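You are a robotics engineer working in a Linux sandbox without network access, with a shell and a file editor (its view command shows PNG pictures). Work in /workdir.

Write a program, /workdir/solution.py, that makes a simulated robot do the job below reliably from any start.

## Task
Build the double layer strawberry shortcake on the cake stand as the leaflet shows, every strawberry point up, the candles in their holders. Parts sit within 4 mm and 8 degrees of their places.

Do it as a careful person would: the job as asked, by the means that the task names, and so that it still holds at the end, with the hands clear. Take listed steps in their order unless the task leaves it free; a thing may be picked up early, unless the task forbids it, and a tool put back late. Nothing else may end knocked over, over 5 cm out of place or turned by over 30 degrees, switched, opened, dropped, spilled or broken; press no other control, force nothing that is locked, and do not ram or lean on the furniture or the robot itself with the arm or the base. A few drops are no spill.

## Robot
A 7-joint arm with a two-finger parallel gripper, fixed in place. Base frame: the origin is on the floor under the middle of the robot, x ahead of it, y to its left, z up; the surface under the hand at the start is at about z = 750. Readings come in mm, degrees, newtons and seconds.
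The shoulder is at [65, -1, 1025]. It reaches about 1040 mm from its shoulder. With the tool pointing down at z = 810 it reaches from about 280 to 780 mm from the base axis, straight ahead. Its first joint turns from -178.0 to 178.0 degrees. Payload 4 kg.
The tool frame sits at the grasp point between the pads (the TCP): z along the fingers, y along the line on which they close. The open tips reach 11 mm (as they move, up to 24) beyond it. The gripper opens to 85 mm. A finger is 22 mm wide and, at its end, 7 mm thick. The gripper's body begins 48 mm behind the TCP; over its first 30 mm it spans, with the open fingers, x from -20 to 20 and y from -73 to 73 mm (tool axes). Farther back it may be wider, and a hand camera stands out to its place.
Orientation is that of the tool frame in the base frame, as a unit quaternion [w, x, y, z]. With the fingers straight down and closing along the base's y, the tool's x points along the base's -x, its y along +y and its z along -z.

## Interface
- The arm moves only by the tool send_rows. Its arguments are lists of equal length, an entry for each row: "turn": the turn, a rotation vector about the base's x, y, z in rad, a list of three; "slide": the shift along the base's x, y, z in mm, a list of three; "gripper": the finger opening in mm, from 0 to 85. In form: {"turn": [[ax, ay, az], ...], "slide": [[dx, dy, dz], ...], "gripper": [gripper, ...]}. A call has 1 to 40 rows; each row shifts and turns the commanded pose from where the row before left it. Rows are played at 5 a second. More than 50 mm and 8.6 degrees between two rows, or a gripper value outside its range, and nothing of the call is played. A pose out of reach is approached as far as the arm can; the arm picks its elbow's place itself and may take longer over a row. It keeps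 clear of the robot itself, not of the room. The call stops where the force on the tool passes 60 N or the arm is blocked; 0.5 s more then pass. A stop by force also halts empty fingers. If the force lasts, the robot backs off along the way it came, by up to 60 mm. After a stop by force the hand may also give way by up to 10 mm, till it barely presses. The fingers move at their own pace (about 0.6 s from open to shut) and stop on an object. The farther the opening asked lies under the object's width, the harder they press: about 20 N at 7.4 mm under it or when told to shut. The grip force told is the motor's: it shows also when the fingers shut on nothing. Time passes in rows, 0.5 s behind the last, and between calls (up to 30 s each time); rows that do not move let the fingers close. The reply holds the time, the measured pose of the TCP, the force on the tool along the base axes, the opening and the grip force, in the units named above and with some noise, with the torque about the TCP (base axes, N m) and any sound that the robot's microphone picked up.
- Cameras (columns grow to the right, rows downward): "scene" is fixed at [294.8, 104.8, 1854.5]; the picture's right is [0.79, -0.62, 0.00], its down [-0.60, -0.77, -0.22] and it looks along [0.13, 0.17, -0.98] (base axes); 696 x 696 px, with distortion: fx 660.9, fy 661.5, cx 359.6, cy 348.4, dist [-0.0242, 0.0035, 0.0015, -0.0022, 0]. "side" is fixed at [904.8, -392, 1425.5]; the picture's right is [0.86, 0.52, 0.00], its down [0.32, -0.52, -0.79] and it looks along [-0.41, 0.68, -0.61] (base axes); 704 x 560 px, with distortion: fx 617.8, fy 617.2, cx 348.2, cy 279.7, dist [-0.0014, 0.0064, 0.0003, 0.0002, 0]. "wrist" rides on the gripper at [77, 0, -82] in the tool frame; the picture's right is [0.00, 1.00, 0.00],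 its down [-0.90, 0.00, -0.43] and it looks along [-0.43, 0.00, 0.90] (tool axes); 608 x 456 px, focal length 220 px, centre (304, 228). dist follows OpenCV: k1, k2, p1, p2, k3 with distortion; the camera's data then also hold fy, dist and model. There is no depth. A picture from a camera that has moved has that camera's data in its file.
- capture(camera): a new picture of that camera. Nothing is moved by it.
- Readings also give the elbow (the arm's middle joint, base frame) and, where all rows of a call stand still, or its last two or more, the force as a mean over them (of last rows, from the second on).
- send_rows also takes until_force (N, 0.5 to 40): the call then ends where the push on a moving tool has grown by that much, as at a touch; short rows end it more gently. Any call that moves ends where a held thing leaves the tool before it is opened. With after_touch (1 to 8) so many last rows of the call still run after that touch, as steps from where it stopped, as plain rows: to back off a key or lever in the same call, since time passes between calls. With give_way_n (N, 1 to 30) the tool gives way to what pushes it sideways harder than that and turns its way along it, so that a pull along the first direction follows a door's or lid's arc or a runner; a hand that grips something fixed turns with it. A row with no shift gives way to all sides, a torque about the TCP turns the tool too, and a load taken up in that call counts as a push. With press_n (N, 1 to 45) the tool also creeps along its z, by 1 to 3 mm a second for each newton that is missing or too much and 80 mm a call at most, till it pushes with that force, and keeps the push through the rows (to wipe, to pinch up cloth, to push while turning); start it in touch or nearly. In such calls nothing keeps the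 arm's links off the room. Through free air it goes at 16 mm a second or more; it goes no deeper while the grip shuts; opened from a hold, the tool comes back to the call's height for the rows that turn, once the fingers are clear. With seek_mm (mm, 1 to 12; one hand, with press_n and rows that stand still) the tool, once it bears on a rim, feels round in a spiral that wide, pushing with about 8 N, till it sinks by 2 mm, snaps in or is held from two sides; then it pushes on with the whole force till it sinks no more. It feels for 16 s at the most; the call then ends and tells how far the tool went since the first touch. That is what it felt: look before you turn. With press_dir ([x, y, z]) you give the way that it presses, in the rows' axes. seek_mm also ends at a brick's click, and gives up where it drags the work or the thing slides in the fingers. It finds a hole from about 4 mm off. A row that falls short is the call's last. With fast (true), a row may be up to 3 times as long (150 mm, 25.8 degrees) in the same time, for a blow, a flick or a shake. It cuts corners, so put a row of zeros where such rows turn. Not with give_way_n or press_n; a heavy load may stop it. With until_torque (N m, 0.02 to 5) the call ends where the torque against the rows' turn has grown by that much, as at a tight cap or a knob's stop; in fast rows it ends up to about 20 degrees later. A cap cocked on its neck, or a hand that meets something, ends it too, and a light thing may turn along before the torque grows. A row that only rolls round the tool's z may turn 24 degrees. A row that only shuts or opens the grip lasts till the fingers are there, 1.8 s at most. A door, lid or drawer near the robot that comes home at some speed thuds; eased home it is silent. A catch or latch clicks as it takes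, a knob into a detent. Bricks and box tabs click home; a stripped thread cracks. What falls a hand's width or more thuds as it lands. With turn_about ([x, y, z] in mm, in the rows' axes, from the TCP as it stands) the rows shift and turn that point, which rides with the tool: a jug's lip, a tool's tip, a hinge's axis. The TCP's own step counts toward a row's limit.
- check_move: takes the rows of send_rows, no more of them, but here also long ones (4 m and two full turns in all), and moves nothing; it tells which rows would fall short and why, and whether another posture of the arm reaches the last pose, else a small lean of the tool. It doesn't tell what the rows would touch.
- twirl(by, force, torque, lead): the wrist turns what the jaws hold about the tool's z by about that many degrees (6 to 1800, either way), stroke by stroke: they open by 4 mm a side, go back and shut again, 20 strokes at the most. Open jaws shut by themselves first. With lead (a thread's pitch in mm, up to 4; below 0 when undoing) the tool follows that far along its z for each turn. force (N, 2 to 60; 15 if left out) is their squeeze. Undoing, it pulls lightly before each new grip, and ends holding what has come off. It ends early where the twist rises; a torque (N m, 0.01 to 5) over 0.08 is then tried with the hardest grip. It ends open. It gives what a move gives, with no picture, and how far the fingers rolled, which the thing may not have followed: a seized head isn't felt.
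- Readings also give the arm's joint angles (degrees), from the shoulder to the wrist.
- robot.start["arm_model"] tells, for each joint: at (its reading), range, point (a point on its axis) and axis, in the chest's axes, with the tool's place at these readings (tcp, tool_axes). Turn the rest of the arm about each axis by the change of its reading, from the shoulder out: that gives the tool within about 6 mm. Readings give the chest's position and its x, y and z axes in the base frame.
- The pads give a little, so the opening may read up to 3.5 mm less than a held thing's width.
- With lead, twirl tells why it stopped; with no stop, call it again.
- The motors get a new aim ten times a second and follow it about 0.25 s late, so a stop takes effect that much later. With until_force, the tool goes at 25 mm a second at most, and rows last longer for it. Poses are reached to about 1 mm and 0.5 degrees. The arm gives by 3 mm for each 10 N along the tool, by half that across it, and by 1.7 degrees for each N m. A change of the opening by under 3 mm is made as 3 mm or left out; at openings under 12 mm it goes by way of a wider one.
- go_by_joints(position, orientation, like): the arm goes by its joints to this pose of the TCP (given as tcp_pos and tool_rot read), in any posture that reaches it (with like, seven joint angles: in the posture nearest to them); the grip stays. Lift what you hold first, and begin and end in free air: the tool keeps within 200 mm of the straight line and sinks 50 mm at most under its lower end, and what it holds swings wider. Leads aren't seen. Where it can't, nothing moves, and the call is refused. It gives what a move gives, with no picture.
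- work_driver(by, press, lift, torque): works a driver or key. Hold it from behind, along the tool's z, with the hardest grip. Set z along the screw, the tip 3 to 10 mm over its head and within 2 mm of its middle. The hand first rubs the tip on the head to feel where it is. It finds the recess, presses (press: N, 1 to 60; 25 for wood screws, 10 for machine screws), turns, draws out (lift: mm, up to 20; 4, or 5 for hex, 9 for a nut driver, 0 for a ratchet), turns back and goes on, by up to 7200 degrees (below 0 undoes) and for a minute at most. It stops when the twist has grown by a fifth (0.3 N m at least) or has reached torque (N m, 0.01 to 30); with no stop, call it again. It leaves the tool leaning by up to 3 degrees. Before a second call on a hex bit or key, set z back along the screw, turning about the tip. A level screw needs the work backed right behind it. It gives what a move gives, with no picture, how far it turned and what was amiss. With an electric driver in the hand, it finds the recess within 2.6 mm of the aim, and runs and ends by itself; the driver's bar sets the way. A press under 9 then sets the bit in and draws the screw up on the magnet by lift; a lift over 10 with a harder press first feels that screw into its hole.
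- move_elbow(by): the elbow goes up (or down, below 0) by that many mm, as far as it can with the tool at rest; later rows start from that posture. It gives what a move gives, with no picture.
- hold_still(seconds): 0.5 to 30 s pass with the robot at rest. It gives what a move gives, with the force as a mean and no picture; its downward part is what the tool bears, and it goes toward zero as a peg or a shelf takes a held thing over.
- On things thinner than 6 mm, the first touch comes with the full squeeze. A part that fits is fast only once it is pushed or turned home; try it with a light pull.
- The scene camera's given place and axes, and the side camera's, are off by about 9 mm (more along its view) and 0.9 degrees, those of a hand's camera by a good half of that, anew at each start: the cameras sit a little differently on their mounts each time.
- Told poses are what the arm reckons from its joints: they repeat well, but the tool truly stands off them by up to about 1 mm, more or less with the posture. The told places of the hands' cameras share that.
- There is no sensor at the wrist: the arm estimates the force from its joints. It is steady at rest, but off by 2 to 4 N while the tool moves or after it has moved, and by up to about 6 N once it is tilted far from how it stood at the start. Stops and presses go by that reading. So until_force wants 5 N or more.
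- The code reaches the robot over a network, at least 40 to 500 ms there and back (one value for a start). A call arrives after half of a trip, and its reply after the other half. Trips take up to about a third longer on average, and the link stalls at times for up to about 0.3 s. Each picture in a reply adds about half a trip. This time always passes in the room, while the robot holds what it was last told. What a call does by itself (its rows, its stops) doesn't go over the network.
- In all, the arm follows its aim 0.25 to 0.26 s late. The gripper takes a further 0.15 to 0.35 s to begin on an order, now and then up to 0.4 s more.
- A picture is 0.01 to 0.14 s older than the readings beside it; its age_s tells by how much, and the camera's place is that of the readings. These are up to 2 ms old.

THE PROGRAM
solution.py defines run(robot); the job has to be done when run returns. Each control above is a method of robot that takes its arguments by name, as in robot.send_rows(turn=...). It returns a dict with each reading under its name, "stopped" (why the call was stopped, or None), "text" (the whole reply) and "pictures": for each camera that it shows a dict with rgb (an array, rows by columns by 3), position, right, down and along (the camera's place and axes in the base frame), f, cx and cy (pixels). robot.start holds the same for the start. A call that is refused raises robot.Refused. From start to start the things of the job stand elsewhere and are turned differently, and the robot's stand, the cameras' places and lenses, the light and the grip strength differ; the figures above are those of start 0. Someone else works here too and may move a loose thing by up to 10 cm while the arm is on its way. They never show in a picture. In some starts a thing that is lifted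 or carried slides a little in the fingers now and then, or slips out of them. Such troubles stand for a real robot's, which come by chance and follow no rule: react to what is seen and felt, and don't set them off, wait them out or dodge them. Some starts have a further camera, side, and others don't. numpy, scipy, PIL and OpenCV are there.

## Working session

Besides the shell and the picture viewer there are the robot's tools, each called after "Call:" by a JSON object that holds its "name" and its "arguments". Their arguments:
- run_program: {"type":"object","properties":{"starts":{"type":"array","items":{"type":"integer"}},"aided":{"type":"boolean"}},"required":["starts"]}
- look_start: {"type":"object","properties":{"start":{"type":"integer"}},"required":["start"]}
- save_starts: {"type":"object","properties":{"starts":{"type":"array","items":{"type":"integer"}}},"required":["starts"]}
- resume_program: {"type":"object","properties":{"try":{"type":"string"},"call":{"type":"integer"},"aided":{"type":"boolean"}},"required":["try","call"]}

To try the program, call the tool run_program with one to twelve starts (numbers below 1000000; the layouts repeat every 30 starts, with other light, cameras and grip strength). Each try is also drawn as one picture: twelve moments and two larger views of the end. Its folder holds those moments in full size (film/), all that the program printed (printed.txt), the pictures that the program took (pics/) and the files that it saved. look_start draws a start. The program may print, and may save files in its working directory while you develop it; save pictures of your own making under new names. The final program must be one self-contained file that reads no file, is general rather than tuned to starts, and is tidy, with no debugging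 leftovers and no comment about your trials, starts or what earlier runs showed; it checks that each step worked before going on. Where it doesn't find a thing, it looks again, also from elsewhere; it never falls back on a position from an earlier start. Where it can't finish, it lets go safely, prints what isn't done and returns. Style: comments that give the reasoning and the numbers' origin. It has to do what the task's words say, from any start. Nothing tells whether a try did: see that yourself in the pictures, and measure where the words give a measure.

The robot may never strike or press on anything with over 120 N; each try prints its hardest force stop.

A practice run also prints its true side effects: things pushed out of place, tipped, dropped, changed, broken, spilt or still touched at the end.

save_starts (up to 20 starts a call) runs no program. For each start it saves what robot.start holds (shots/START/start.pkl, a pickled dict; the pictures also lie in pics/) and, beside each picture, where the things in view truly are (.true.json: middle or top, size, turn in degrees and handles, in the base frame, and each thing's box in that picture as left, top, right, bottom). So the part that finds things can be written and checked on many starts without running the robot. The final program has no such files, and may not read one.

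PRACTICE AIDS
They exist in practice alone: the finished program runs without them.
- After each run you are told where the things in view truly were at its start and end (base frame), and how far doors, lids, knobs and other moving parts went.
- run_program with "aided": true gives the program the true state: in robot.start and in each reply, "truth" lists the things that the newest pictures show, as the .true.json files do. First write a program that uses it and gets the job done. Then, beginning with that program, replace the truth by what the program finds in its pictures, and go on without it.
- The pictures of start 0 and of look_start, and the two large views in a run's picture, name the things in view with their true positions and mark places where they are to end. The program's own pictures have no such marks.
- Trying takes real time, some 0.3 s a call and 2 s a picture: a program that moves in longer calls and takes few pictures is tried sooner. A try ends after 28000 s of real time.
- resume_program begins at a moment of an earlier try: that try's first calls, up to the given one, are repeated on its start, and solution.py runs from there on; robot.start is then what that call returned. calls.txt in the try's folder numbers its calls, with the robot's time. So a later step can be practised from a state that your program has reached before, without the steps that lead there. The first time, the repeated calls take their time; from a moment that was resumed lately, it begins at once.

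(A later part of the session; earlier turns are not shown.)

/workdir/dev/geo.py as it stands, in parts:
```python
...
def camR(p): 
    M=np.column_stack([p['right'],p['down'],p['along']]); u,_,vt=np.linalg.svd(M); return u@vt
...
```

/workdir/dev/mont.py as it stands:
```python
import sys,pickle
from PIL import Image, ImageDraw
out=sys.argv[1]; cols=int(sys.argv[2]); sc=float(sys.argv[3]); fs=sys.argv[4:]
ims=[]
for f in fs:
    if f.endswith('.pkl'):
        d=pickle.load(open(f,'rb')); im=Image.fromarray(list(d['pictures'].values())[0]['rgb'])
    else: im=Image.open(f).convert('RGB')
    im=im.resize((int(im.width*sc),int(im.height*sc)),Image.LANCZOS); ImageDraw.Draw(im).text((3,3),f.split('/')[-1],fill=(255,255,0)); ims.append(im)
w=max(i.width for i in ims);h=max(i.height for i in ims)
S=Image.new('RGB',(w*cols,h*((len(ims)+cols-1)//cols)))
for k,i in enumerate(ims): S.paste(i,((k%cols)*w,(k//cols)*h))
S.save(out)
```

Call:
{"name": "run_program", "arguments": {"starts": [0]}}

```text
start 0: the program ran to its end; ended at 64 s after 48 calls; force stops 0; side effects: none; picture: runs/003_start0/film.png
truly, at the start (base frame, mm): cake stand middle [547.0, 365.0, 777.0], turned -45.0 degrees; bottom sponge layer middle [363.0, 584.0, 825.0], turned -35.0 degrees; top sponge layer middle [767.0, 181.0, 816.0], turned -35.0 degrees; hulled strawberry middle [298.0, 349.0, 777.0], turned -45.0 degrees; hulled strawberry middle [319.0, 421.0, 777.0], turned 2.0 degrees; hulled strawberry middle [244.0, 397.0, 777.0], turned 49.0 degrees; hulled strawberry middle [268.0, 471.0, 777.0], turned 96.0 degrees; hulled strawberry middle [197.0, 451.0, 777.0], turned 143.0 degrees; hulled strawberry middle [212.0, 518.0, 777.0], turned -170.0 degrees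; hulled strawberry middle [148.0, 504.0, 777.0], turned -123.0 degrees; hulled strawberry middle [530.0, 114.0, 777.0], turned -76.0 degrees; hulled strawberry middle [600.0, 133.0, 777.0], turned -29.0 degrees; hulled strawberry middle [585.0, 67.0, 777.0], turned 18.0 degrees; hulled strawberry middle [650.0, 81.0, 777.0], turned 65.0 degrees; hulled strawberry middle [633.0, 14.0, 777.0], turned 112.0 degrees; hulled strawberry middle [705.0, 34.0, 777.0], turned 159.0 degrees
truly, at the end (base frame, mm): cake stand middle [547.0, 365.0, 777.0], turned -45.0 degrees; bottom sponge layer middle [363.0, 584.0, 825.0], turned -35.0 degrees; top sponge layer middle [767.0, 181.0, 816.0], turned -35.0 degrees; hulled strawberry middle [298.0, 349.0, 777.0], turned -45.0 degrees; hulled strawberry middle [319.0, 421.0, 777.0], turned 2.0 degrees; hulled strawberry middle [244.0, 397.0, 777.0], turned 49.0 degrees; hulled strawberry middle [268.0, 471.0, 777.0], turned 96.0 degrees; hulled strawberry middle [197.0, 451.0, 777.0], turned 143.0 degrees; hulled strawberry middle [212.0, 518.0, 777.0], turned -170.0 degrees; hulled strawberry middle [148.0, 504.0, 777.0], turned -123.0 degrees; hulled strawberry middle [530.0, 114.0, 777.0], turned -76.0 degrees; hulled strawberry middle [600.0, 133.0, 777.0], turned -29.0 degrees; hulled strawberry middle [585.0, 67.0, 777.0], turned 18.0 degrees; hulled strawberry middle [650.0, 81.0, 777.0], turned 65.0 degrees; hulled strawberry middle [633.0, 14.0, 777.0], turned 112.0 degrees; hulled strawberry middle [705.0, 34.0, 777.0], turned 159.0 degrees
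 T [-0.03, 0.07, -0.14] w 85.1 gf 0.0 q [6.0, 70.0, -62.6, 52.9, 72.3, 23.0, 111.8] []
L8 t 32.2 pos [787.3, 425.4, 872.6] err [ 0.4 -1.4 -0.1] F [-1.7, 1.5, 1.0] T [0.05, -0.07, -0.11] w 85.1 gf 0.0 q [20.1, 59.0, -6.8, 74.6, 57.5, -18.3, 89.0] []
L7 t 34.2 pos [716.8, 496.2, 872.6] err [ 0.6 -1.3 -0.1] F [-0.5, 0.2, 0.9] T [0.08, -0.05, -0.03] w 85.1 gf 0.0 q [36.1, 55.8, 5.2, 82.1, 35.4, -21.7, 97.7] []
L6 t 36.3 pos [645.4, 566.9, 873.2] err [-0.1 -1.3  0.5] F [-0.3, 1.2, 0.2] T [0.16, -0.13, -0.08] w 85.1 gf 0.2 q [51.8, 55.2, 14.5, 85.3, 20.1, -21.5, 100.5] []
L5 t 38.4 pos [574.9, 637.8, 873.0] err [ 0.1 -1.1  0.3] F [-1.3, 0.2, 0.7] T [0.26, -0.05, 0.09] w 85.1 gf 0.0 q [66.8, 56.9, 23.1, 83.9, 7.8, -17.6, 100.6] []
 t 41.3 pos [500.5, 319.2, 979.6] err [ 0.5 -0.8 -0.4] F [-0.3, 1.3, 0.7] T [-0.11, -0.03, -0.08] w 85.1 gf 0.0 q [6.3, 22.1, -34.5, 105.0, 16.3, 27.2, 126.0] []
 t 43.2 pos [470.5, 289.4, 879.9] err [ 0.5 -0.6 -0.1] F [-0.7, -0.4, 0.2] T [0.09, -0.17, 0.1] w 85.1 gf 0.0 q [18.1, 38.9, -28.2, 88.3, 20.5, 58.2, 122.2] []
 t 45.3 pos [440.6, 258.8, 879.9] err [ 0.6 -1.2 -0.1] F [-0.8, 0.9, 0.1] T [0.04, -0.26, 0.1] w 85.1 gf 0.1 q [3.0, 27.4, -37.5, 117.7, 33.8, 23.3, 110.0] []
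 t 47.2 pos [400.5, 218.9, 880.3] err [ 0.5 -1.1  0.3] F [-0.8, 0.5, 0.4] T [0.03, -0.15, -0.05] w 85.1 gf 0.1 q [-3.9, 22.1, -40.8, 126.9, 32.4, 18.9, 112.2] []
 t 48.7 pos [389.8, 209.1, 830.2] err [-0.2 -0.9  0.2] F [-0.4, 0.7, 0.5] T [0.01, -0.13, -0.04] w 85.1 gf 0.1 q [11.1, 25.3, -21.2, 133.2, 42.9, 5.1, 102.6] []
 t 50.8 pos [390.5, 209.3, 929.9] err [ 0.5 -0.7 -0.1] F [-1.1, 1.2, -1.4] T [0.02, -0.28, -0.12] w 85.1 gf 0.0 q [-17.1, 15.5, -53.2, 124.3, 18.2, 27.7, 126.0] []
 t 53.7 pos [720.6, 169.1, 899.6] err [ 0.6 -0.9 -0.4] F [-1.6, -0.3, 1.0] T [0.14, -0.32, -0.01] w 85.1 gf 0.0 q [0.4, 47.4, -28.0, 70.9, 29.1, 47.7, 109.7] []
 t 55.6 pos [767.4, 180.3, 899.9] err [ 0.4 -0.7 -0.1] F [-1.9, 0.1, 0.4] T [0.02, -0.37, 0.0] w 85.1 gf 0.2 q [2.8, 54.0, -28.2, 56.7, 28.7, 54.9, 113.5] []
 t 57.3 pos [767.5, 180.0, 869.9] err [ 0.5 -1.  -0.1] F [-1.8, -0.4, 0.1] T [0.14, -0.29, 0.17] w 85.1 gf 0.0 q [2.9, 55.7, -27.4, 59.0, 29.6, 51.1, 112.4] []
 t 60.0 pos [767.6, 180.0, 870.0] err [ 0.6 -1.   0. ] F [-0.6, 0.7, -1.3] T [0.12, -0.3, 0.07] w 85.1 gf 0.0 q [-6.3, 63.7, -44.9, 48.6, 29.4, 62.3, 161.2] []
 t 63.2 pos [767.4, 180.8, 900.0] err [ 0.4 -0.2  0. ] F [-0.9, 0.4, 0.2] T [0.02, -0.16, -0.01] w 85.1 gf 0.1 q [9.5, 53.5, -19.9, 55.1, 28.9, 57.0, 92.3] []
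```

```bash
cd /workdir/runs/003_start0; python3 -c "
import pickle
from PIL import Image
for n in ['L2','L3','L4','L5','L6','L7','L8']:
    d=pickle.load(open(n+'.pkl','rb')); Image.fromarray(d['pictures']['wrist']['rgb'][::-1,::-1]).crop((134,150,474,456)).save('/workdir/view/'+n+'.png')
"; cd ../../view; python3 ../dev/mont.py m.png 3 1.8 L2.png L3.png L4.png L5.png L7.png L8.png; cd ../runs/003_start0;  python3 ../../dev/mont.py ../../view/m2.png 3 1 cand0.pkl cand1.pkl cand2.pkl top1.pkl top2.pkl top3.pkl
```

```text
(no output)
```

View /workdir/view/m.png

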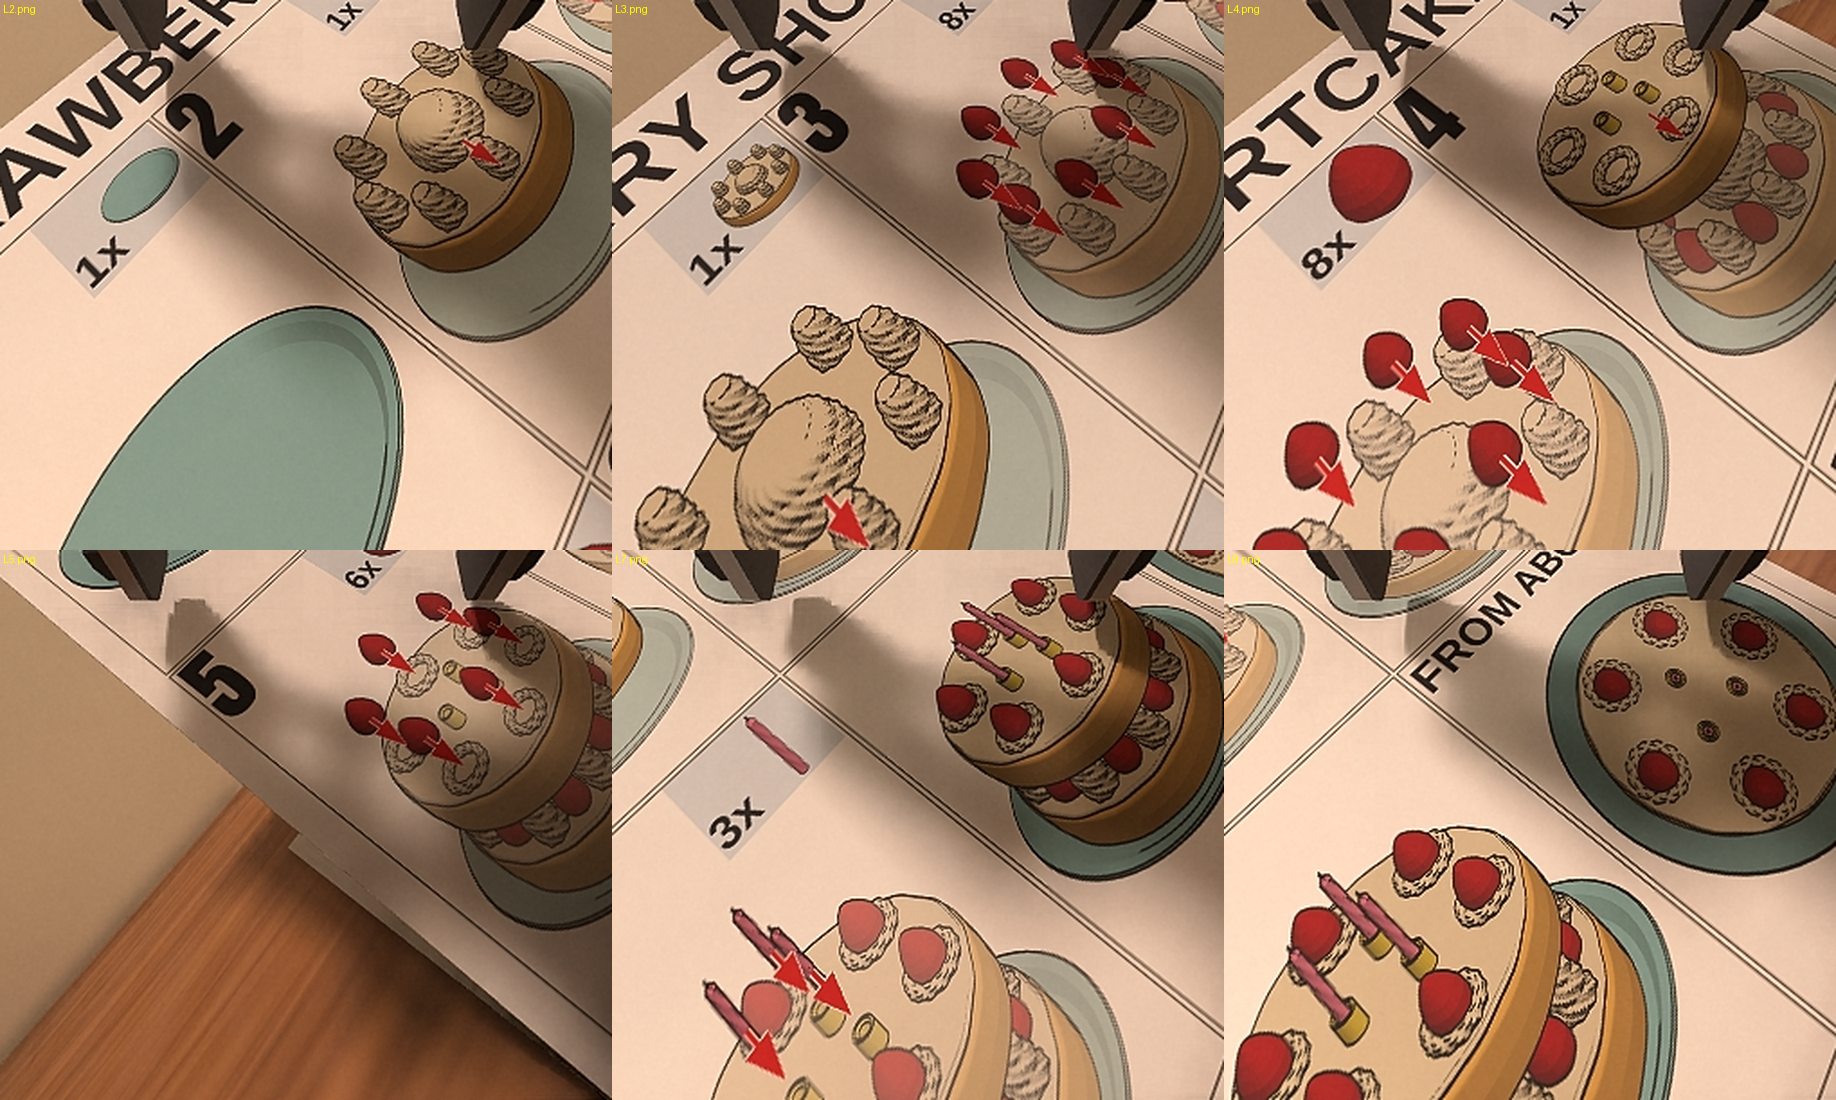

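View /workdir/view/m2.png

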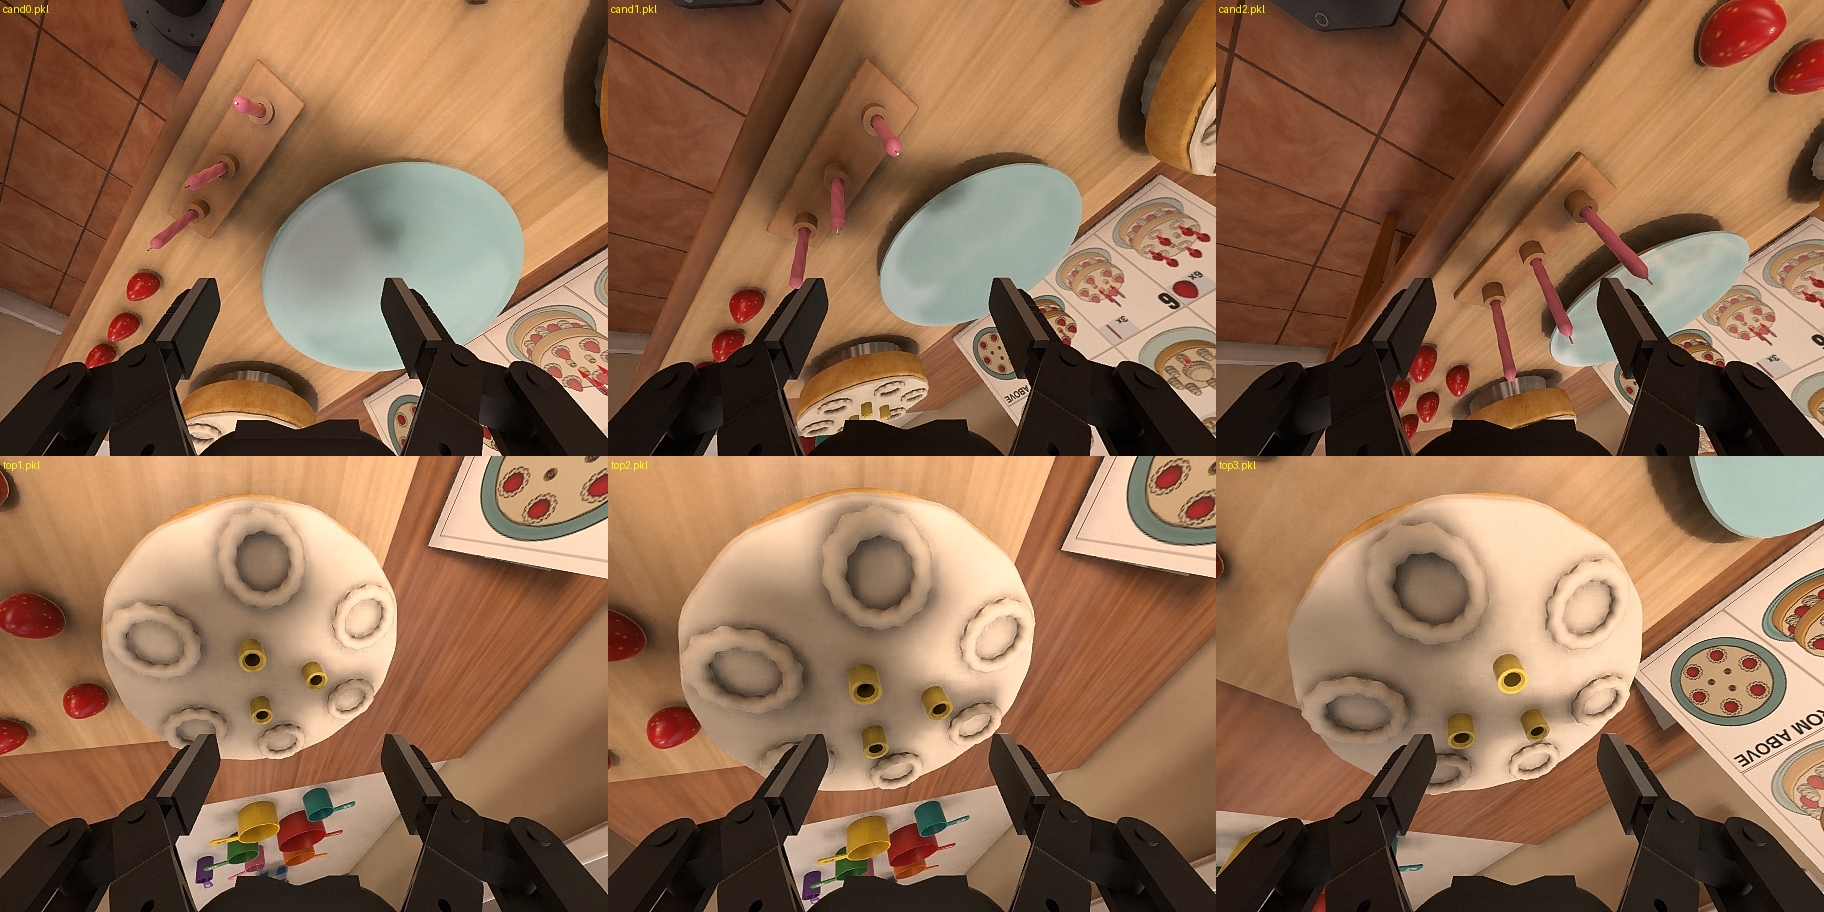

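```bash
cd /workdir; head -8 runs/003_start0/printed.txt | cut -c1-220; cat > dev/ba0.py <<'EOF'
import sys; sys.path.insert(0,'dev')
from geo import *
import json
from scipy.optimize import least_squares
from skimage_stub import *
EOF
python3 -c "import skimage" ; python3 -c "import matplotlib; print(matplotlib.__version__)"; python3 -c "
import pickle
d=pickle.load(open('runs/003_start0/cal2.pkl','rb')); print(d['text']); print(d['pictures']['wrist']['position'],d['pictures']['wrist']['right'])"; cd runs/003_start0;  python3 ../../dev/mont.py ../../view/m2.png 3 0.8 cal0.pkl cal1.pkl cal3.pkl cal4.pkl cal5.pkl cal6.pkl
```

```text
 t 2.5 pos [260.5, 459.6, 899.7] err [ 0.5 -0.4 -0.3] F [-0.5, 0.1, -0.3] T [-0.01, -0.14, 0.0] w 85.1 gf 0.0 q [59.2, 34.4, -11.4, 87.8, 7.6, 58.4, 152.5] []
 t 5.5 pos [260.2, 459.9, 859.3] err [ 0.2 -0.1 -0.7] F [-0.8, 0.8, -0.2] T [-0.23, -0.19, 0.05] w 85.1 gf 0.1 q [34.0, 52.7, -60.9, 89.4, 48.6, 67.6, 175.2] []
 t 7.8 pos [260.3, 458.2, 859.5] err [ 0.3 -1.8 -0.5] F [-0.4, 0.7, 0.3] T [-0.05, -0.09, 0.01] w 85.1 gf 0.1 q [34.8, 91.5, -117.2, 89.5, 91.7, 117.3, 175.3] []
 t 10.4 pos [260.6, 458.5, 900.9] err [ 0.6 -1.5  0.9] F [-1.0, 0.6, -2.8] T [0.15, -0.15, -0.07] w 85.1 gf 0.2 q [18.4, 90.9, -119.0, 95.1, 79.1, 95.6, 147.5] []
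 t 13.3 pos [260.3, 458.8, 900.8] err [ 0.3 -1.2  0.8] F [-1.4, -0.4, 1.3] T [0.03, -0.24, 0.06] w 85.1 gf 0.1 q [48.7, 64.1, -73.9, 74.1, 67.9, 106.9, 147.1] []
 t 17.0 pos [260.5, 458.9, 900.7] err [ 0.5 -1.1  0.7] F [0.0, -0.2, -0.1] T [0.08, -0.07, 0.01] w 85.1 gf 0.1 q [42.4, 61.1, -60.6, 61.7, 39.5, 98.2, 95.8] []
 t 19.7 pos [260.1, 458.5, 900.6] err [ 0.1 -1.5  0.6] F [-0.1, 0.4, -1.0] T [0.09, -0.19, -0.08] w 85.1 gf 0.0 q [27.8, 39.0, -61.6, 108.6, 61.1, 46.1, 68.5] []
 t 22.4 pos [500.3, 318.3, 980.3] err [ 0.3 -1.7  0.3] F [-2.7, 1.9, -1.7] T [0.04, -0.44, -0.22] w 85.1 gf 0.0 q [-13.8, 37.2, -72.0, 104.2, 56.9, 42.0, 92.5] []
taken
[297.6 391.2 942.1] [-0.8758 -0.4826  0.0024]Traceback (most recent call last):
  File "<string>", line 1, in <module>
    import skimage
ModuleNotFoundError: No module named 'skimage'
Traceback (most recent call last):
  File "<string>", line 1, in <module>
    import matplotlib; print(matplotlib.__version__)
    ^^^^^^^^^^^^^^^^^
ModuleNotFoundError: No module named 'matplotlib'
```

View /workdir/view/m2.png

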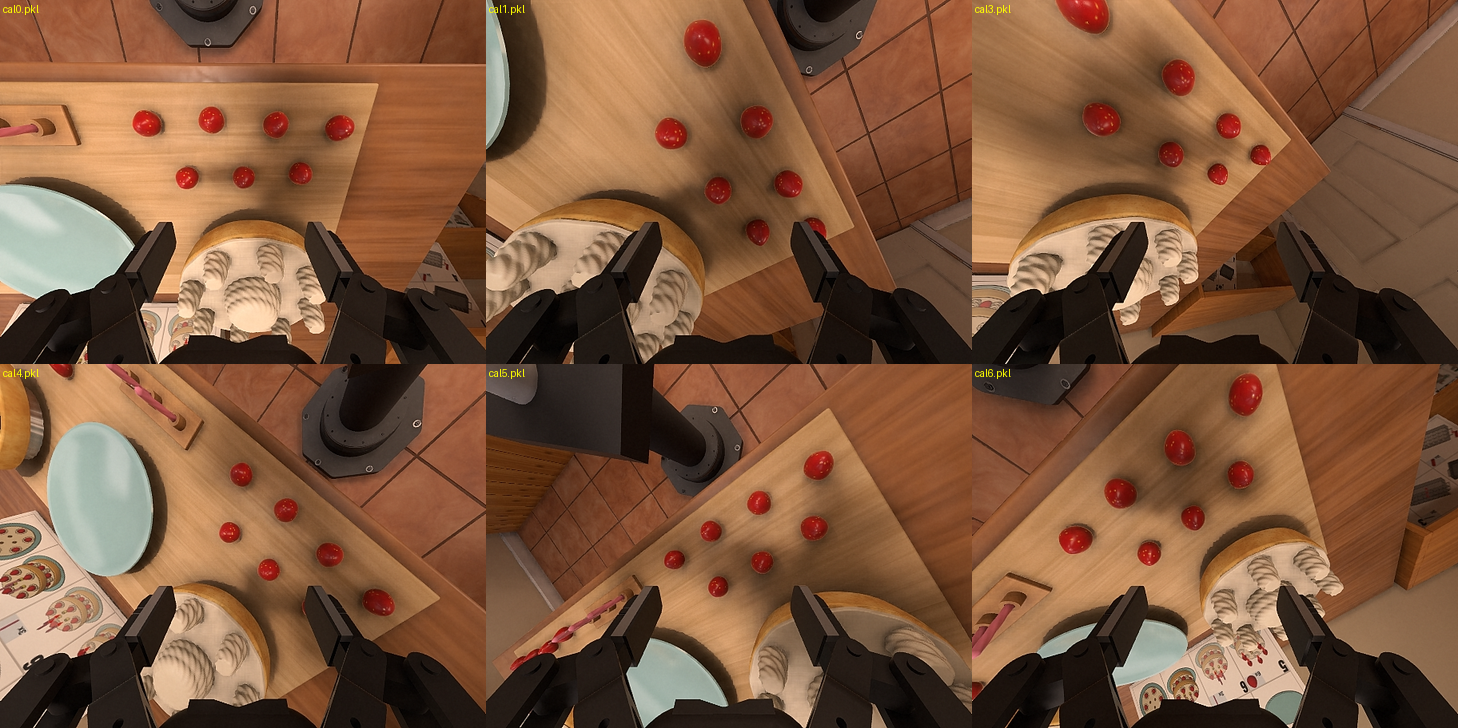

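```bash
cd /workdir; cat > dev/ba0.py <<'EOF'
import sys; sys.path.insert(0,'dev')
from geo import *
import json
from scipy.optimize import least_squares
from scipy import ndimage as ndi
def blobs(rgb):
    f=cv2.GaussianBlur(rgb.astype(np.float32),(0,0),0.6)
    R,G,B=f[...,0],f[...,1],f[...,2]
    m=(G<0.36*R)&(B<0.42*R)&(R>40)
    m=ndi.binary_fill_holes(ndi.binary_closing(m,iterations=1)); m=ndi.binary_opening(m,iterations=2)
    lab,n=ndi.label(m); out=[]
    s=G-0.42*R
    for i in range(1,n+1):
        ys,xs=np.nonzero(lab==i)
        if len(xs)<120 or xs.min()<4 or ys.min()<4 or xs.max()>603 or ys.max()>451: continue
        c=np.array([xs.mean(),ys.mean()]); hull=cv2.convexHull(np.c_[xs,ys].astype(np.int32))
        M=np.zeros(m.shape,np.uint8); cv2.fillConvexPoly(M,hull,1)
        a=np.arange(32)*2*np.pi/32; d=np.c_[np.cos(a),np.sin(a)]; r=np.arange(0,60,.25)
        P=c+d[:,None]*r[None,:,None]
        r0=(ndi.map_coordinates(M.astype(float),[P[...,1],P[...,0]],order=1)>.5).sum(1)*.25
        t=np.arange(-3,3.01,.25); P=c+d[:,None]*(r0[:,None]+t)[...,None]
        v=ndi.map_coordinates(s,[P[...,1],P[...,0]],order=1)
        g=np.clip(np.diff(v,axis=1),0,None)**2; tt=(g*(t[1:]-.125)).sum(1)/(g.sum(1)+1e-9)
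        out.append((c,c+d*(r0+tt)[:,None]))
    return out
def cam(p,x):
    R=camR(p); return p['position']+R@x[3:6], R@Rot.from_rotvec(x[:3]).as_matrix()
def dirs(p,uv,x,off=(0.5,0.5),fs=1):
    o,R=cam(p,x); d=np.c_[(uv[:,0]+off[0]-p['cx'])/p['f']/fs,(uv[:,1]+off[1]-p['cy'])/p['f']/fs,np.ones(len(uv))]@R.T
    return o,d/np.linalg.norm(d,axis=1,keepdims=True)
def solid_res(o,d,c,z,r):
    t=(c[2]+z[None]-o[2])/d[:,2:3]; p=o[:2]+d[:,None,:2]*t[...,None]-c[:2]
    D=np.linalg.norm(p,axis=2); f=D-r; k=f.argmin(1); i=np.arange(len(d))
    n=p[i,k]/D[i,k][:,None]; sl=(n*d[:,:2]).sum(1)/d[:,2]
    return f[i,k]/np.sqrt(1+sl**2)/t[i,k]*220
if __name__=='__main__':
    T=[np.array(t['centre']) for t in json.load(open('shots/0/pics/000_scene.true.json'))['things'] if 'straw' in t['name']]
    T=np.array(T); obs=[]; pics=[]
    for f in [f'runs/003_start0/cal{i}.pkl' for i in range(7)]+[f'runs/002_start0/{n}.pkl' for n in ['b_top','b_side','c_top','s_top','t_top','t_top2','t_side']]:
        p=pickle.load(open(f,'rb'))['pictures']['wrist']; pics.append(p)
        for c,e in blobs(p['rgb']):
            o,d=dirs(p,c[None],np.zeros(6)); q=o+d[0]*(775-o[2])/d[0,2]; D=np.linalg.norm(T-q,axis=1)
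            if D.min()<20: obs.append((p,D.argmin(),e,f))
    print(len(obs))
    from scipy.interpolate import PchipInterpolator as I
    zk=np.array([0,2,5,9,13,17,21,25,28,30.]); zz=np.linspace(0,30,61)
    def res(x,free=False):
        r=I(zk,x[6:16])(zz); out=[]
        for p,k,e,f in obs:
            o,d=dirs(p,e,x[:6],x[16:18],x[18]); out.append(solid_res(o,d,np.r_[T[k,:2]+x[20+2*k:22+2*k],762+x[19]],zz,r))
        return np.concatenate(out+[x[20:]*3,[x[19]*10],np.diff(x[6:16],2)*.3])
    x0=np.r_[np.zeros(6),10,12,13.5,14,13.5,12,10,7,4,1,.5,.5,1,0,np.zeros(26)]
    s=least_squares(res,x0,loss='soft_l1',f_scale=.4,x_scale='jac'); x=s.x
    np.set_printoptions(precision=2,suppress=True,linewidth=150)
    print(np.degrees(x[:3]),x[3:6],'prof',x[6:16],'off',x[16:18],'f',x[18]*220.1,'z',x[19]); print(x[20:]); r=res(x)[:32*len(obs)].reshape(-1,32); print(np.median(abs(r)))
    for f in dict.fromkeys(o[3] for o in obs): print(f,np.array([np.sqrt((r[i]**2).mean()) for i,o in enumerate(obs) if o[3]==f]))
    np.save('dev/he0.npy',x[:19])
EOF
python3 dev/ba0.py
```

```text
82
[0.2  0.17 0.04] [ 1.23 -1.72  1.6 ] prof [ 6.7   9.2  12.58 13.6  13.49 12.39 10.73  8.46  6.37  4.44] off [ 1.04 -0.66] f 220.67984609722302 z -0.5567436671047586
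[-0.2  -0.91 -0.   -0.83  0.03 -0.75 -0.47 -0.37 -0.37 -0.46  0.63 -0.73  0.01 -0.32 -0.24 -0.03 -0.13 -0.05 -0.26 -0.35 -0.19 -0.19  0.28 -0.2
  0.    0.03]
0.2248635925307126
runs/003_start0/cal0.pkl [0.38 0.29 0.36 0.33 0.33 0.24 0.26]
runs/003_start0/cal1.pkl [0.44 0.5  0.32 0.33 0.37 5.49 0.25]
runs/003_start0/cal2.pkl [0.46 0.43 0.46 0.45 0.36 0.32 3.  ]
runs/003_start0/cal3.pkl [0.39 0.38 0.29 0.34 0.41 0.21]
runs/003_start0/cal4.pkl [0.31 0.37 0.28 0.32 0.27 0.32]
runs/003_start0/cal5.pkl [0.33 0.4  0.4  0.37 0.26 0.54 0.3  3.22]
runs/003_start0/cal6.pkl [0.36 0.53 0.35 0.38 0.25 0.31 0.37]
runs/002_start0/b_top.pkl [0.45 0.33 0.32]
runs/002_start0/b_side.pkl [0.38 0.31 0.64]
runs/002_start0/c_top.pkl [0.22 0.26 0.23 0.2  0.3  0.3  0.19 0.19]
runs/002_start0/s_top.pkl [0.17 0.23 0.2  0.12 0.32 0.26 0.21 0.14]
runs/002_start0/t_top.pkl [0.25 0.38 0.22 0.19]
runs/002_start0/t_top2.pkl [0.5  0.42 0.15]
runs/002_start0/t_side.pkl [0.56 0.43 0.39 0.41 0.46]
```

```bash
cd /workdir; sed -i 's/\[x\[19\]\*10\],/[x[19]*10,(x[16]-.5)*300,(x[17]-.5)*300,(x[18]-1)*1e5],/' dev/ba0.py; python3 dev/ba0.py | head -4; cat > dev/rect.py <<'EOF'
import sys; sys.path.insert(0,'dev')
from ba0 import *
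from PIL import Image, ImageDraw
HE=np.load('dev/he0.npy')
def load(f): return pickle.load(open(f,'rb'))['pictures']['wrist']
def proj(p,P,he=None):
    he=HE if he is None else he
    o,R=cam(p,he); q=(P-o)@R
    return np.stack([q[...,0]/q[...,2]*p['f']+p['cx']-.5,q[...,1]/q[...,2]*p['f']+p['cy']-.5],-1)
def rect(p,O,ex,ey,w,h,s):
    u,v=np.meshgrid((np.arange(int(w*s))+.5)/s-w/2,h/2-(np.arange(int(h*s))+.5)/s)
    m=proj(p,np.array(O)+u[...,None]*np.array(ex)+v[...,None]*np.array(ey)).astype(np.float32)
    return cv2.remap(p['rgb'],m[...,0],m[...,1],cv2.INTER_CUBIC)
EOF
cat > dev/leaf.py <<'EOF'
import sys; sys.path.insert(0,'dev')
from rect import *
O=np.array([656,508,752.]); rt=np.array([.7071,-.7071,0])
def frame(d,a):
    a=np.radians(a); up=np.array([.7071*np.sin(a),.7071*np.sin(a),np.cos(a)]); return O+d*np.array([.7071,.7071,0]),up
L={n:load(f'runs/003_start0/{n}.pkl') for n in ['L2','L3','L4','L5','L6','L7','L8']}
def hp(im):
    g=np.log(im.astype(np.float32).mean(2)+10); return cv2.GaussianBlur(g,(0,0),1.5)-cv2.GaussianBlur(g,(0,0),6)
def cost(x):
    o,up=frame(*x); c=0
    for a,b,u,v in [('L2','L3',-55,180),('L3','L4',45,180),('L7','L8',45,60),('L6','L7',-55,60)]:
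        A=hp(rect(L[a],o+rt*u+up*v,rt,up,70,60,2));B=hp(rect(L[b],o+rt*u+up*v,rt,up,70,60,2)); c-=(A*B).sum()/np.sqrt((A*A).sum()*(B*B).sum())
    return c
from scipy.optimize import minimize
best=min(((cost((d,a)),d,a) for d in range(-14,15,2) for a in range(24,39,2))); r=minimize(cost,best[1:],method='Nelder-Mead'); print(best,r.x,r.fun)
o,up=frame(*r.x)
ims=[rect(L[n],o+rt*u+up*v,rt,up,104,104,8) for n,u,v in [('L3',-52,180),('L4',50,180),('L8',50,55),('L8',150,55)]]
Image.fromarray(np.vstack([np.hstack(ims[:2]),np.hstack(ims[2:])])).save('view/m.png')
np.save('dev/leafplane.npy',np.r_[o,up])
EOF
python3 dev/leaf.py
```

```text
82
[0.2  0.2  0.04] [ 1.57 -2.84  2.36] prof [ 5.88  8.56 12.23 13.53 13.58 12.56 10.97  8.75  6.73  4.91] off [0.5 0.5] f 220.09999041423086 z -1.2830630744301148
[-0.16 -0.96  0.02 -0.85  0.04 -0.79 -0.43 -0.36 -0.34 -0.5   0.67 -0.72  0.11 -0.35 -0.13 -0.11 -0.05 -0.   -0.29 -0.27 -0.14 -0.1   0.46 -0.13
  0.01  0.14]
(np.float32(-0.6693274), -8, 30) [-8.14244011 29.83639726] -0.7213728427886963
```

View /workdir/view/m.png

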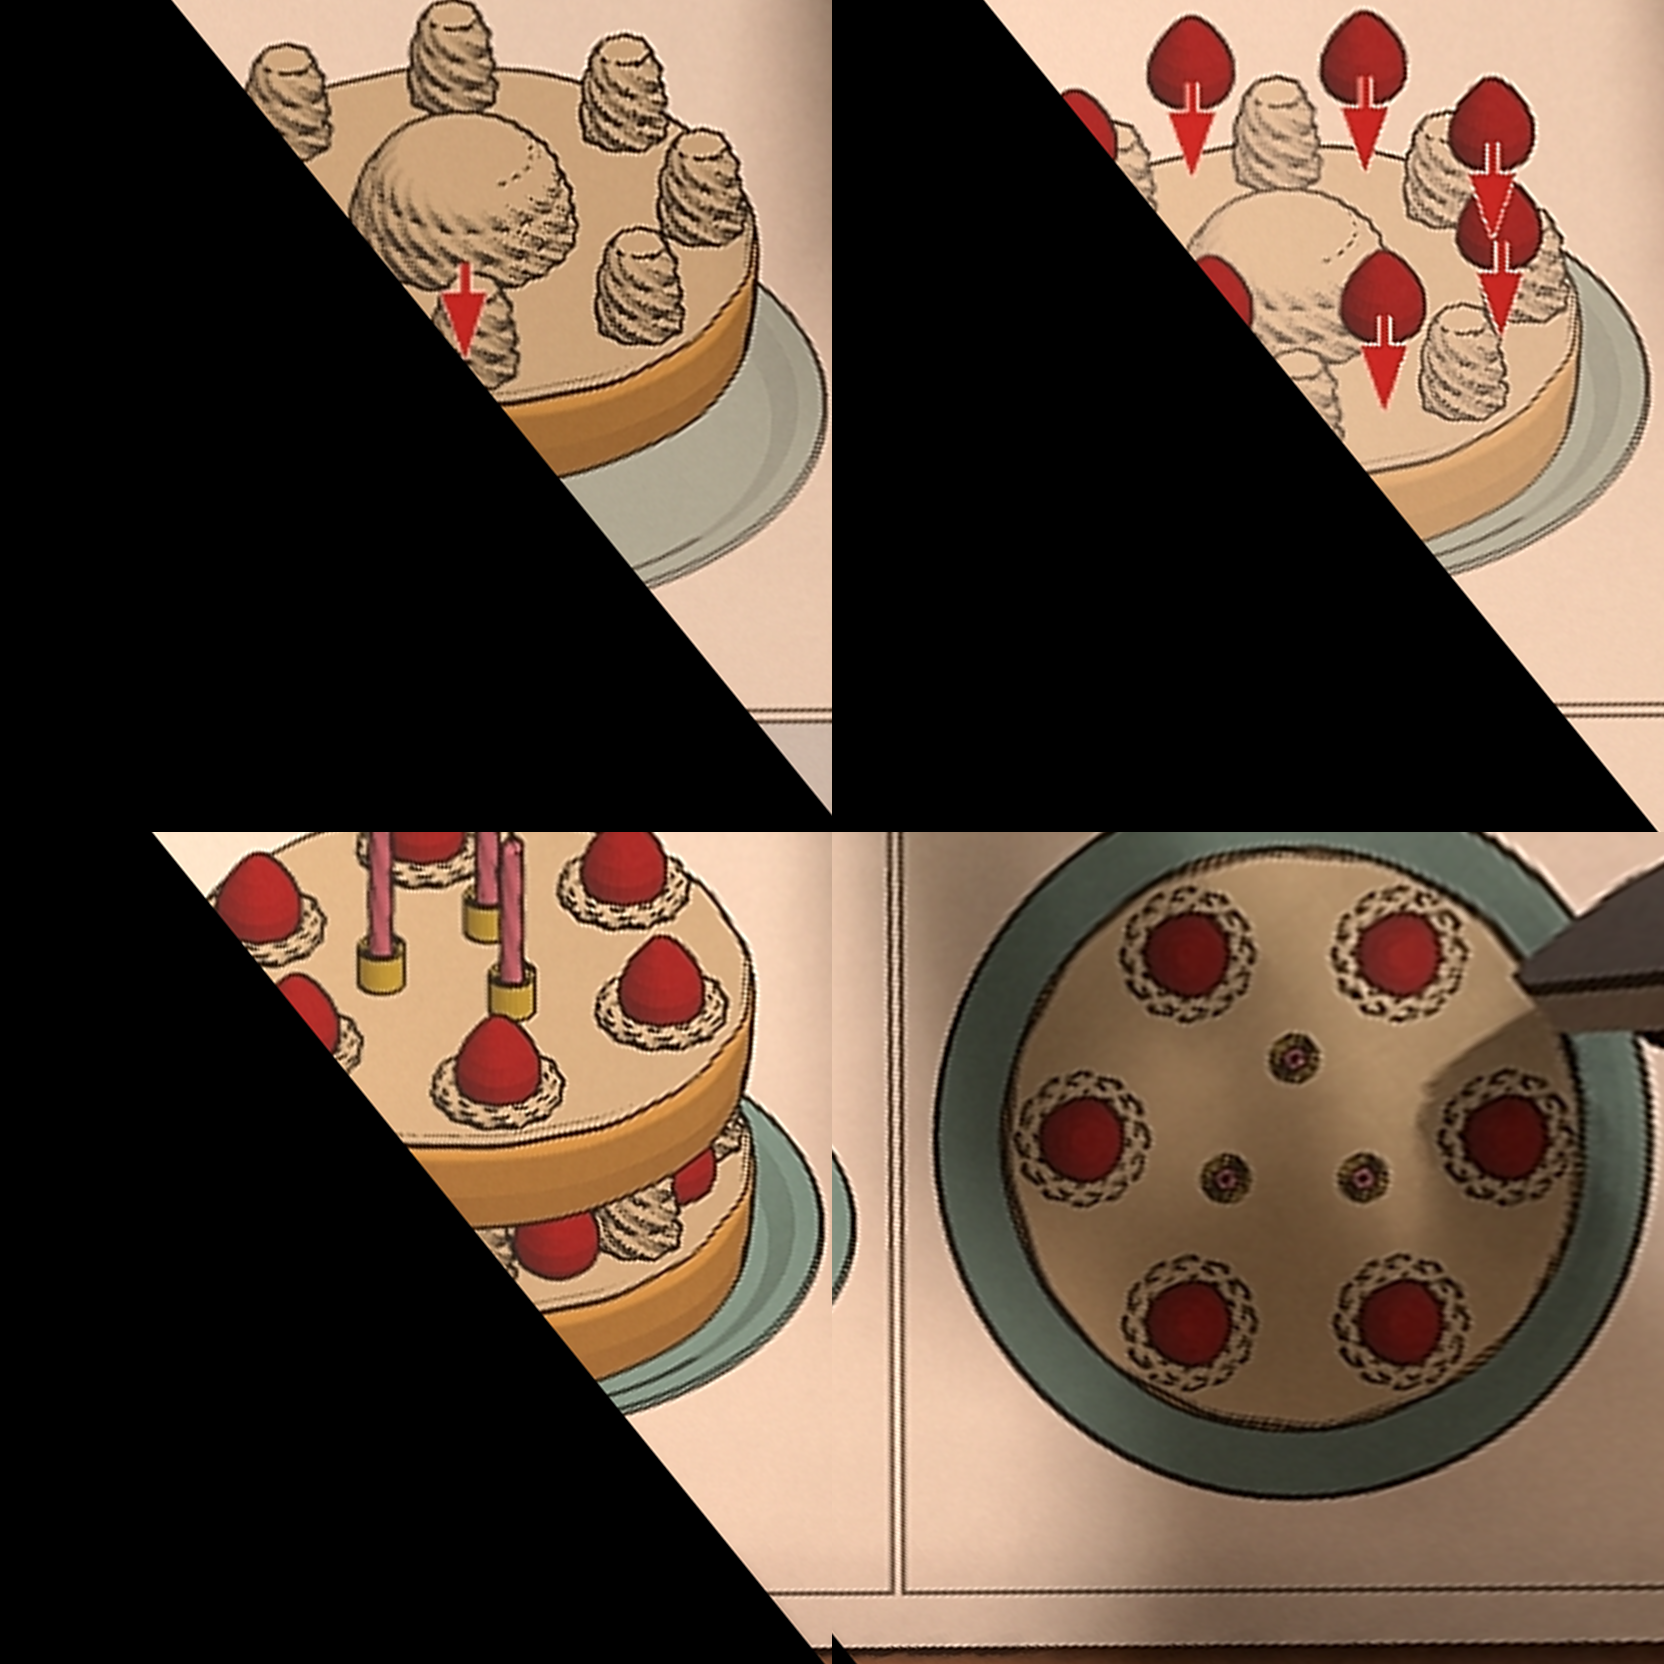

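```bash
cd /workdir; cat > dev/m1.py <<'EOF'
import sys; sys.path.insert(0,'dev')
from rect import *
np.set_printoptions(precision=1,suppress=True,linewidth=150)
lp=np.load('dev/leafplane.npy'); o,up=lp[:3],lp[3:]; rt=np.array([.7071,-.7071,0])
# berries in panel 3, from the view that has it all
im=rect(load('runs/003_start0/L3.pkl'),o+rt*50+up*185,rt,up,104,104,8)
# holder mouths
def holes(p):
    f=p['rgb'].astype(np.float32); R,G,B=f[...,0],f[...,1],f[...,2]
    y=(B<0.42*G)&(G>0.66*R)&(G>60)
    y=ndi.binary_fill_holes(ndi.binary_closing(y)); lab,n=ndi.label(y); out=[]
    for i in range(1,n+1):
        m=lab==i
        if not 150<m.sum()<2500: continue
        mm=ndi.binary_erosion(m,iterations=2); 
        if not mm.any(): continue
        lo=G[mm].min(); hi=np.percentile(G[mm],85); w=np.clip((hi*.7-G)/(hi*.7-lo*1.2+1e-6),0,1)*mm
        if lo>hi*.5: continue
        out.append((np.array(ndi.center_of_mass(w))[::-1],w.sum()))
    return out
H=[[],[],[]]; C=np.array([767,181])
for f in ['002_start0/t_top','002_start0/t_top2']+[f'003_start0/top{i}' for i in range(5)]+['002_start0/s_top']:
    p=load(f'runs/{f}.pkl')
    for c,a in holes(p):
        oo,d=dirs(p,c[None],HE); q=oo+d[0]*(843-oo[2])/d[0,2]
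        if np.linalg.norm(q[:2]-C)<45:
            k=int(round((np.degrees(np.arctan2(*(q[:2]-C)[::-1]))-55)/120))%3; H[k].append((oo,d[0])); print(f,k,q[:2]-C)
for h in H:
    q=tri(*zip(*h)); print(q,np.hypot(*(q[:2]-C)),np.degrees(np.arctan2(*(q[:2]-C)[::-1])))
ex=np.array([np.cos(np.radians(-35)),np.sin(np.radians(-35)),0]); ey=np.cross([0,0,1],ex)
def circ(im,s,pts,col=(255,0,0)):
    im=im.copy(); h,w=im.shape[:2]
    for x,y,r in pts: cv2.circle(im,(int((w/2+x*s-.5)*16),int((h/2-y*s-.5)*16)),int(r*s*16),col,1,cv2.LINE_AA,4)
    return im
pol=lambda r,a0,n,rr:[(r*np.cos(np.radians(a0+360/n*k)),r*np.sin(np.radians(a0+360/n*k)),rr) for k in range(n)]
ims=[circ(rect(load('runs/002_start0/b_top.pkl'),[363,584,861],ex,ey,220,220,3.5),3.5,pol(80,22.5,8,8)+[(0,0,20)]),
circ(rect(load('runs/002_start0/b_top2.pkl'),[363,584,826],ex,ey,220,220,3.5),3.5,pol(80,22.5,8,14)+[(0,0,36),(0,0,97.5)]),
circ(rect(load('runs/003_start0/top0.pkl'),[767,181,828],ex,ey,220,220,3.5),3.5,pol(72,0,6,22)+pol(27,90,3,7.5)+[(0,0,97.5)]),cv2.resize(im,(770,770))]
Image.fromarray(np.vstack([np.hstack(ims[:2]),np.hstack(ims[2:])])).save('view/m.png')
EOF
python3 dev/m1.py
```

```text
003_start0/top1 1 [-27.9   2.8]
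003_start0/top3 1 [-26.6   1.3]
003_start0/top4 1 [-27.5   2.9]
002_start0/s_top 2 [  9.2 -23.2]
002_start0/s_top 0 [13.  21.5]
[549.3 250.9 994.5] 228.58961492249196 162.20509084935452
[740.4 182.9 841.6] 26.713344319250073 175.85168109336644
[757.2 164.4 855.6] 19.22587548310629 -120.48771763369447
```

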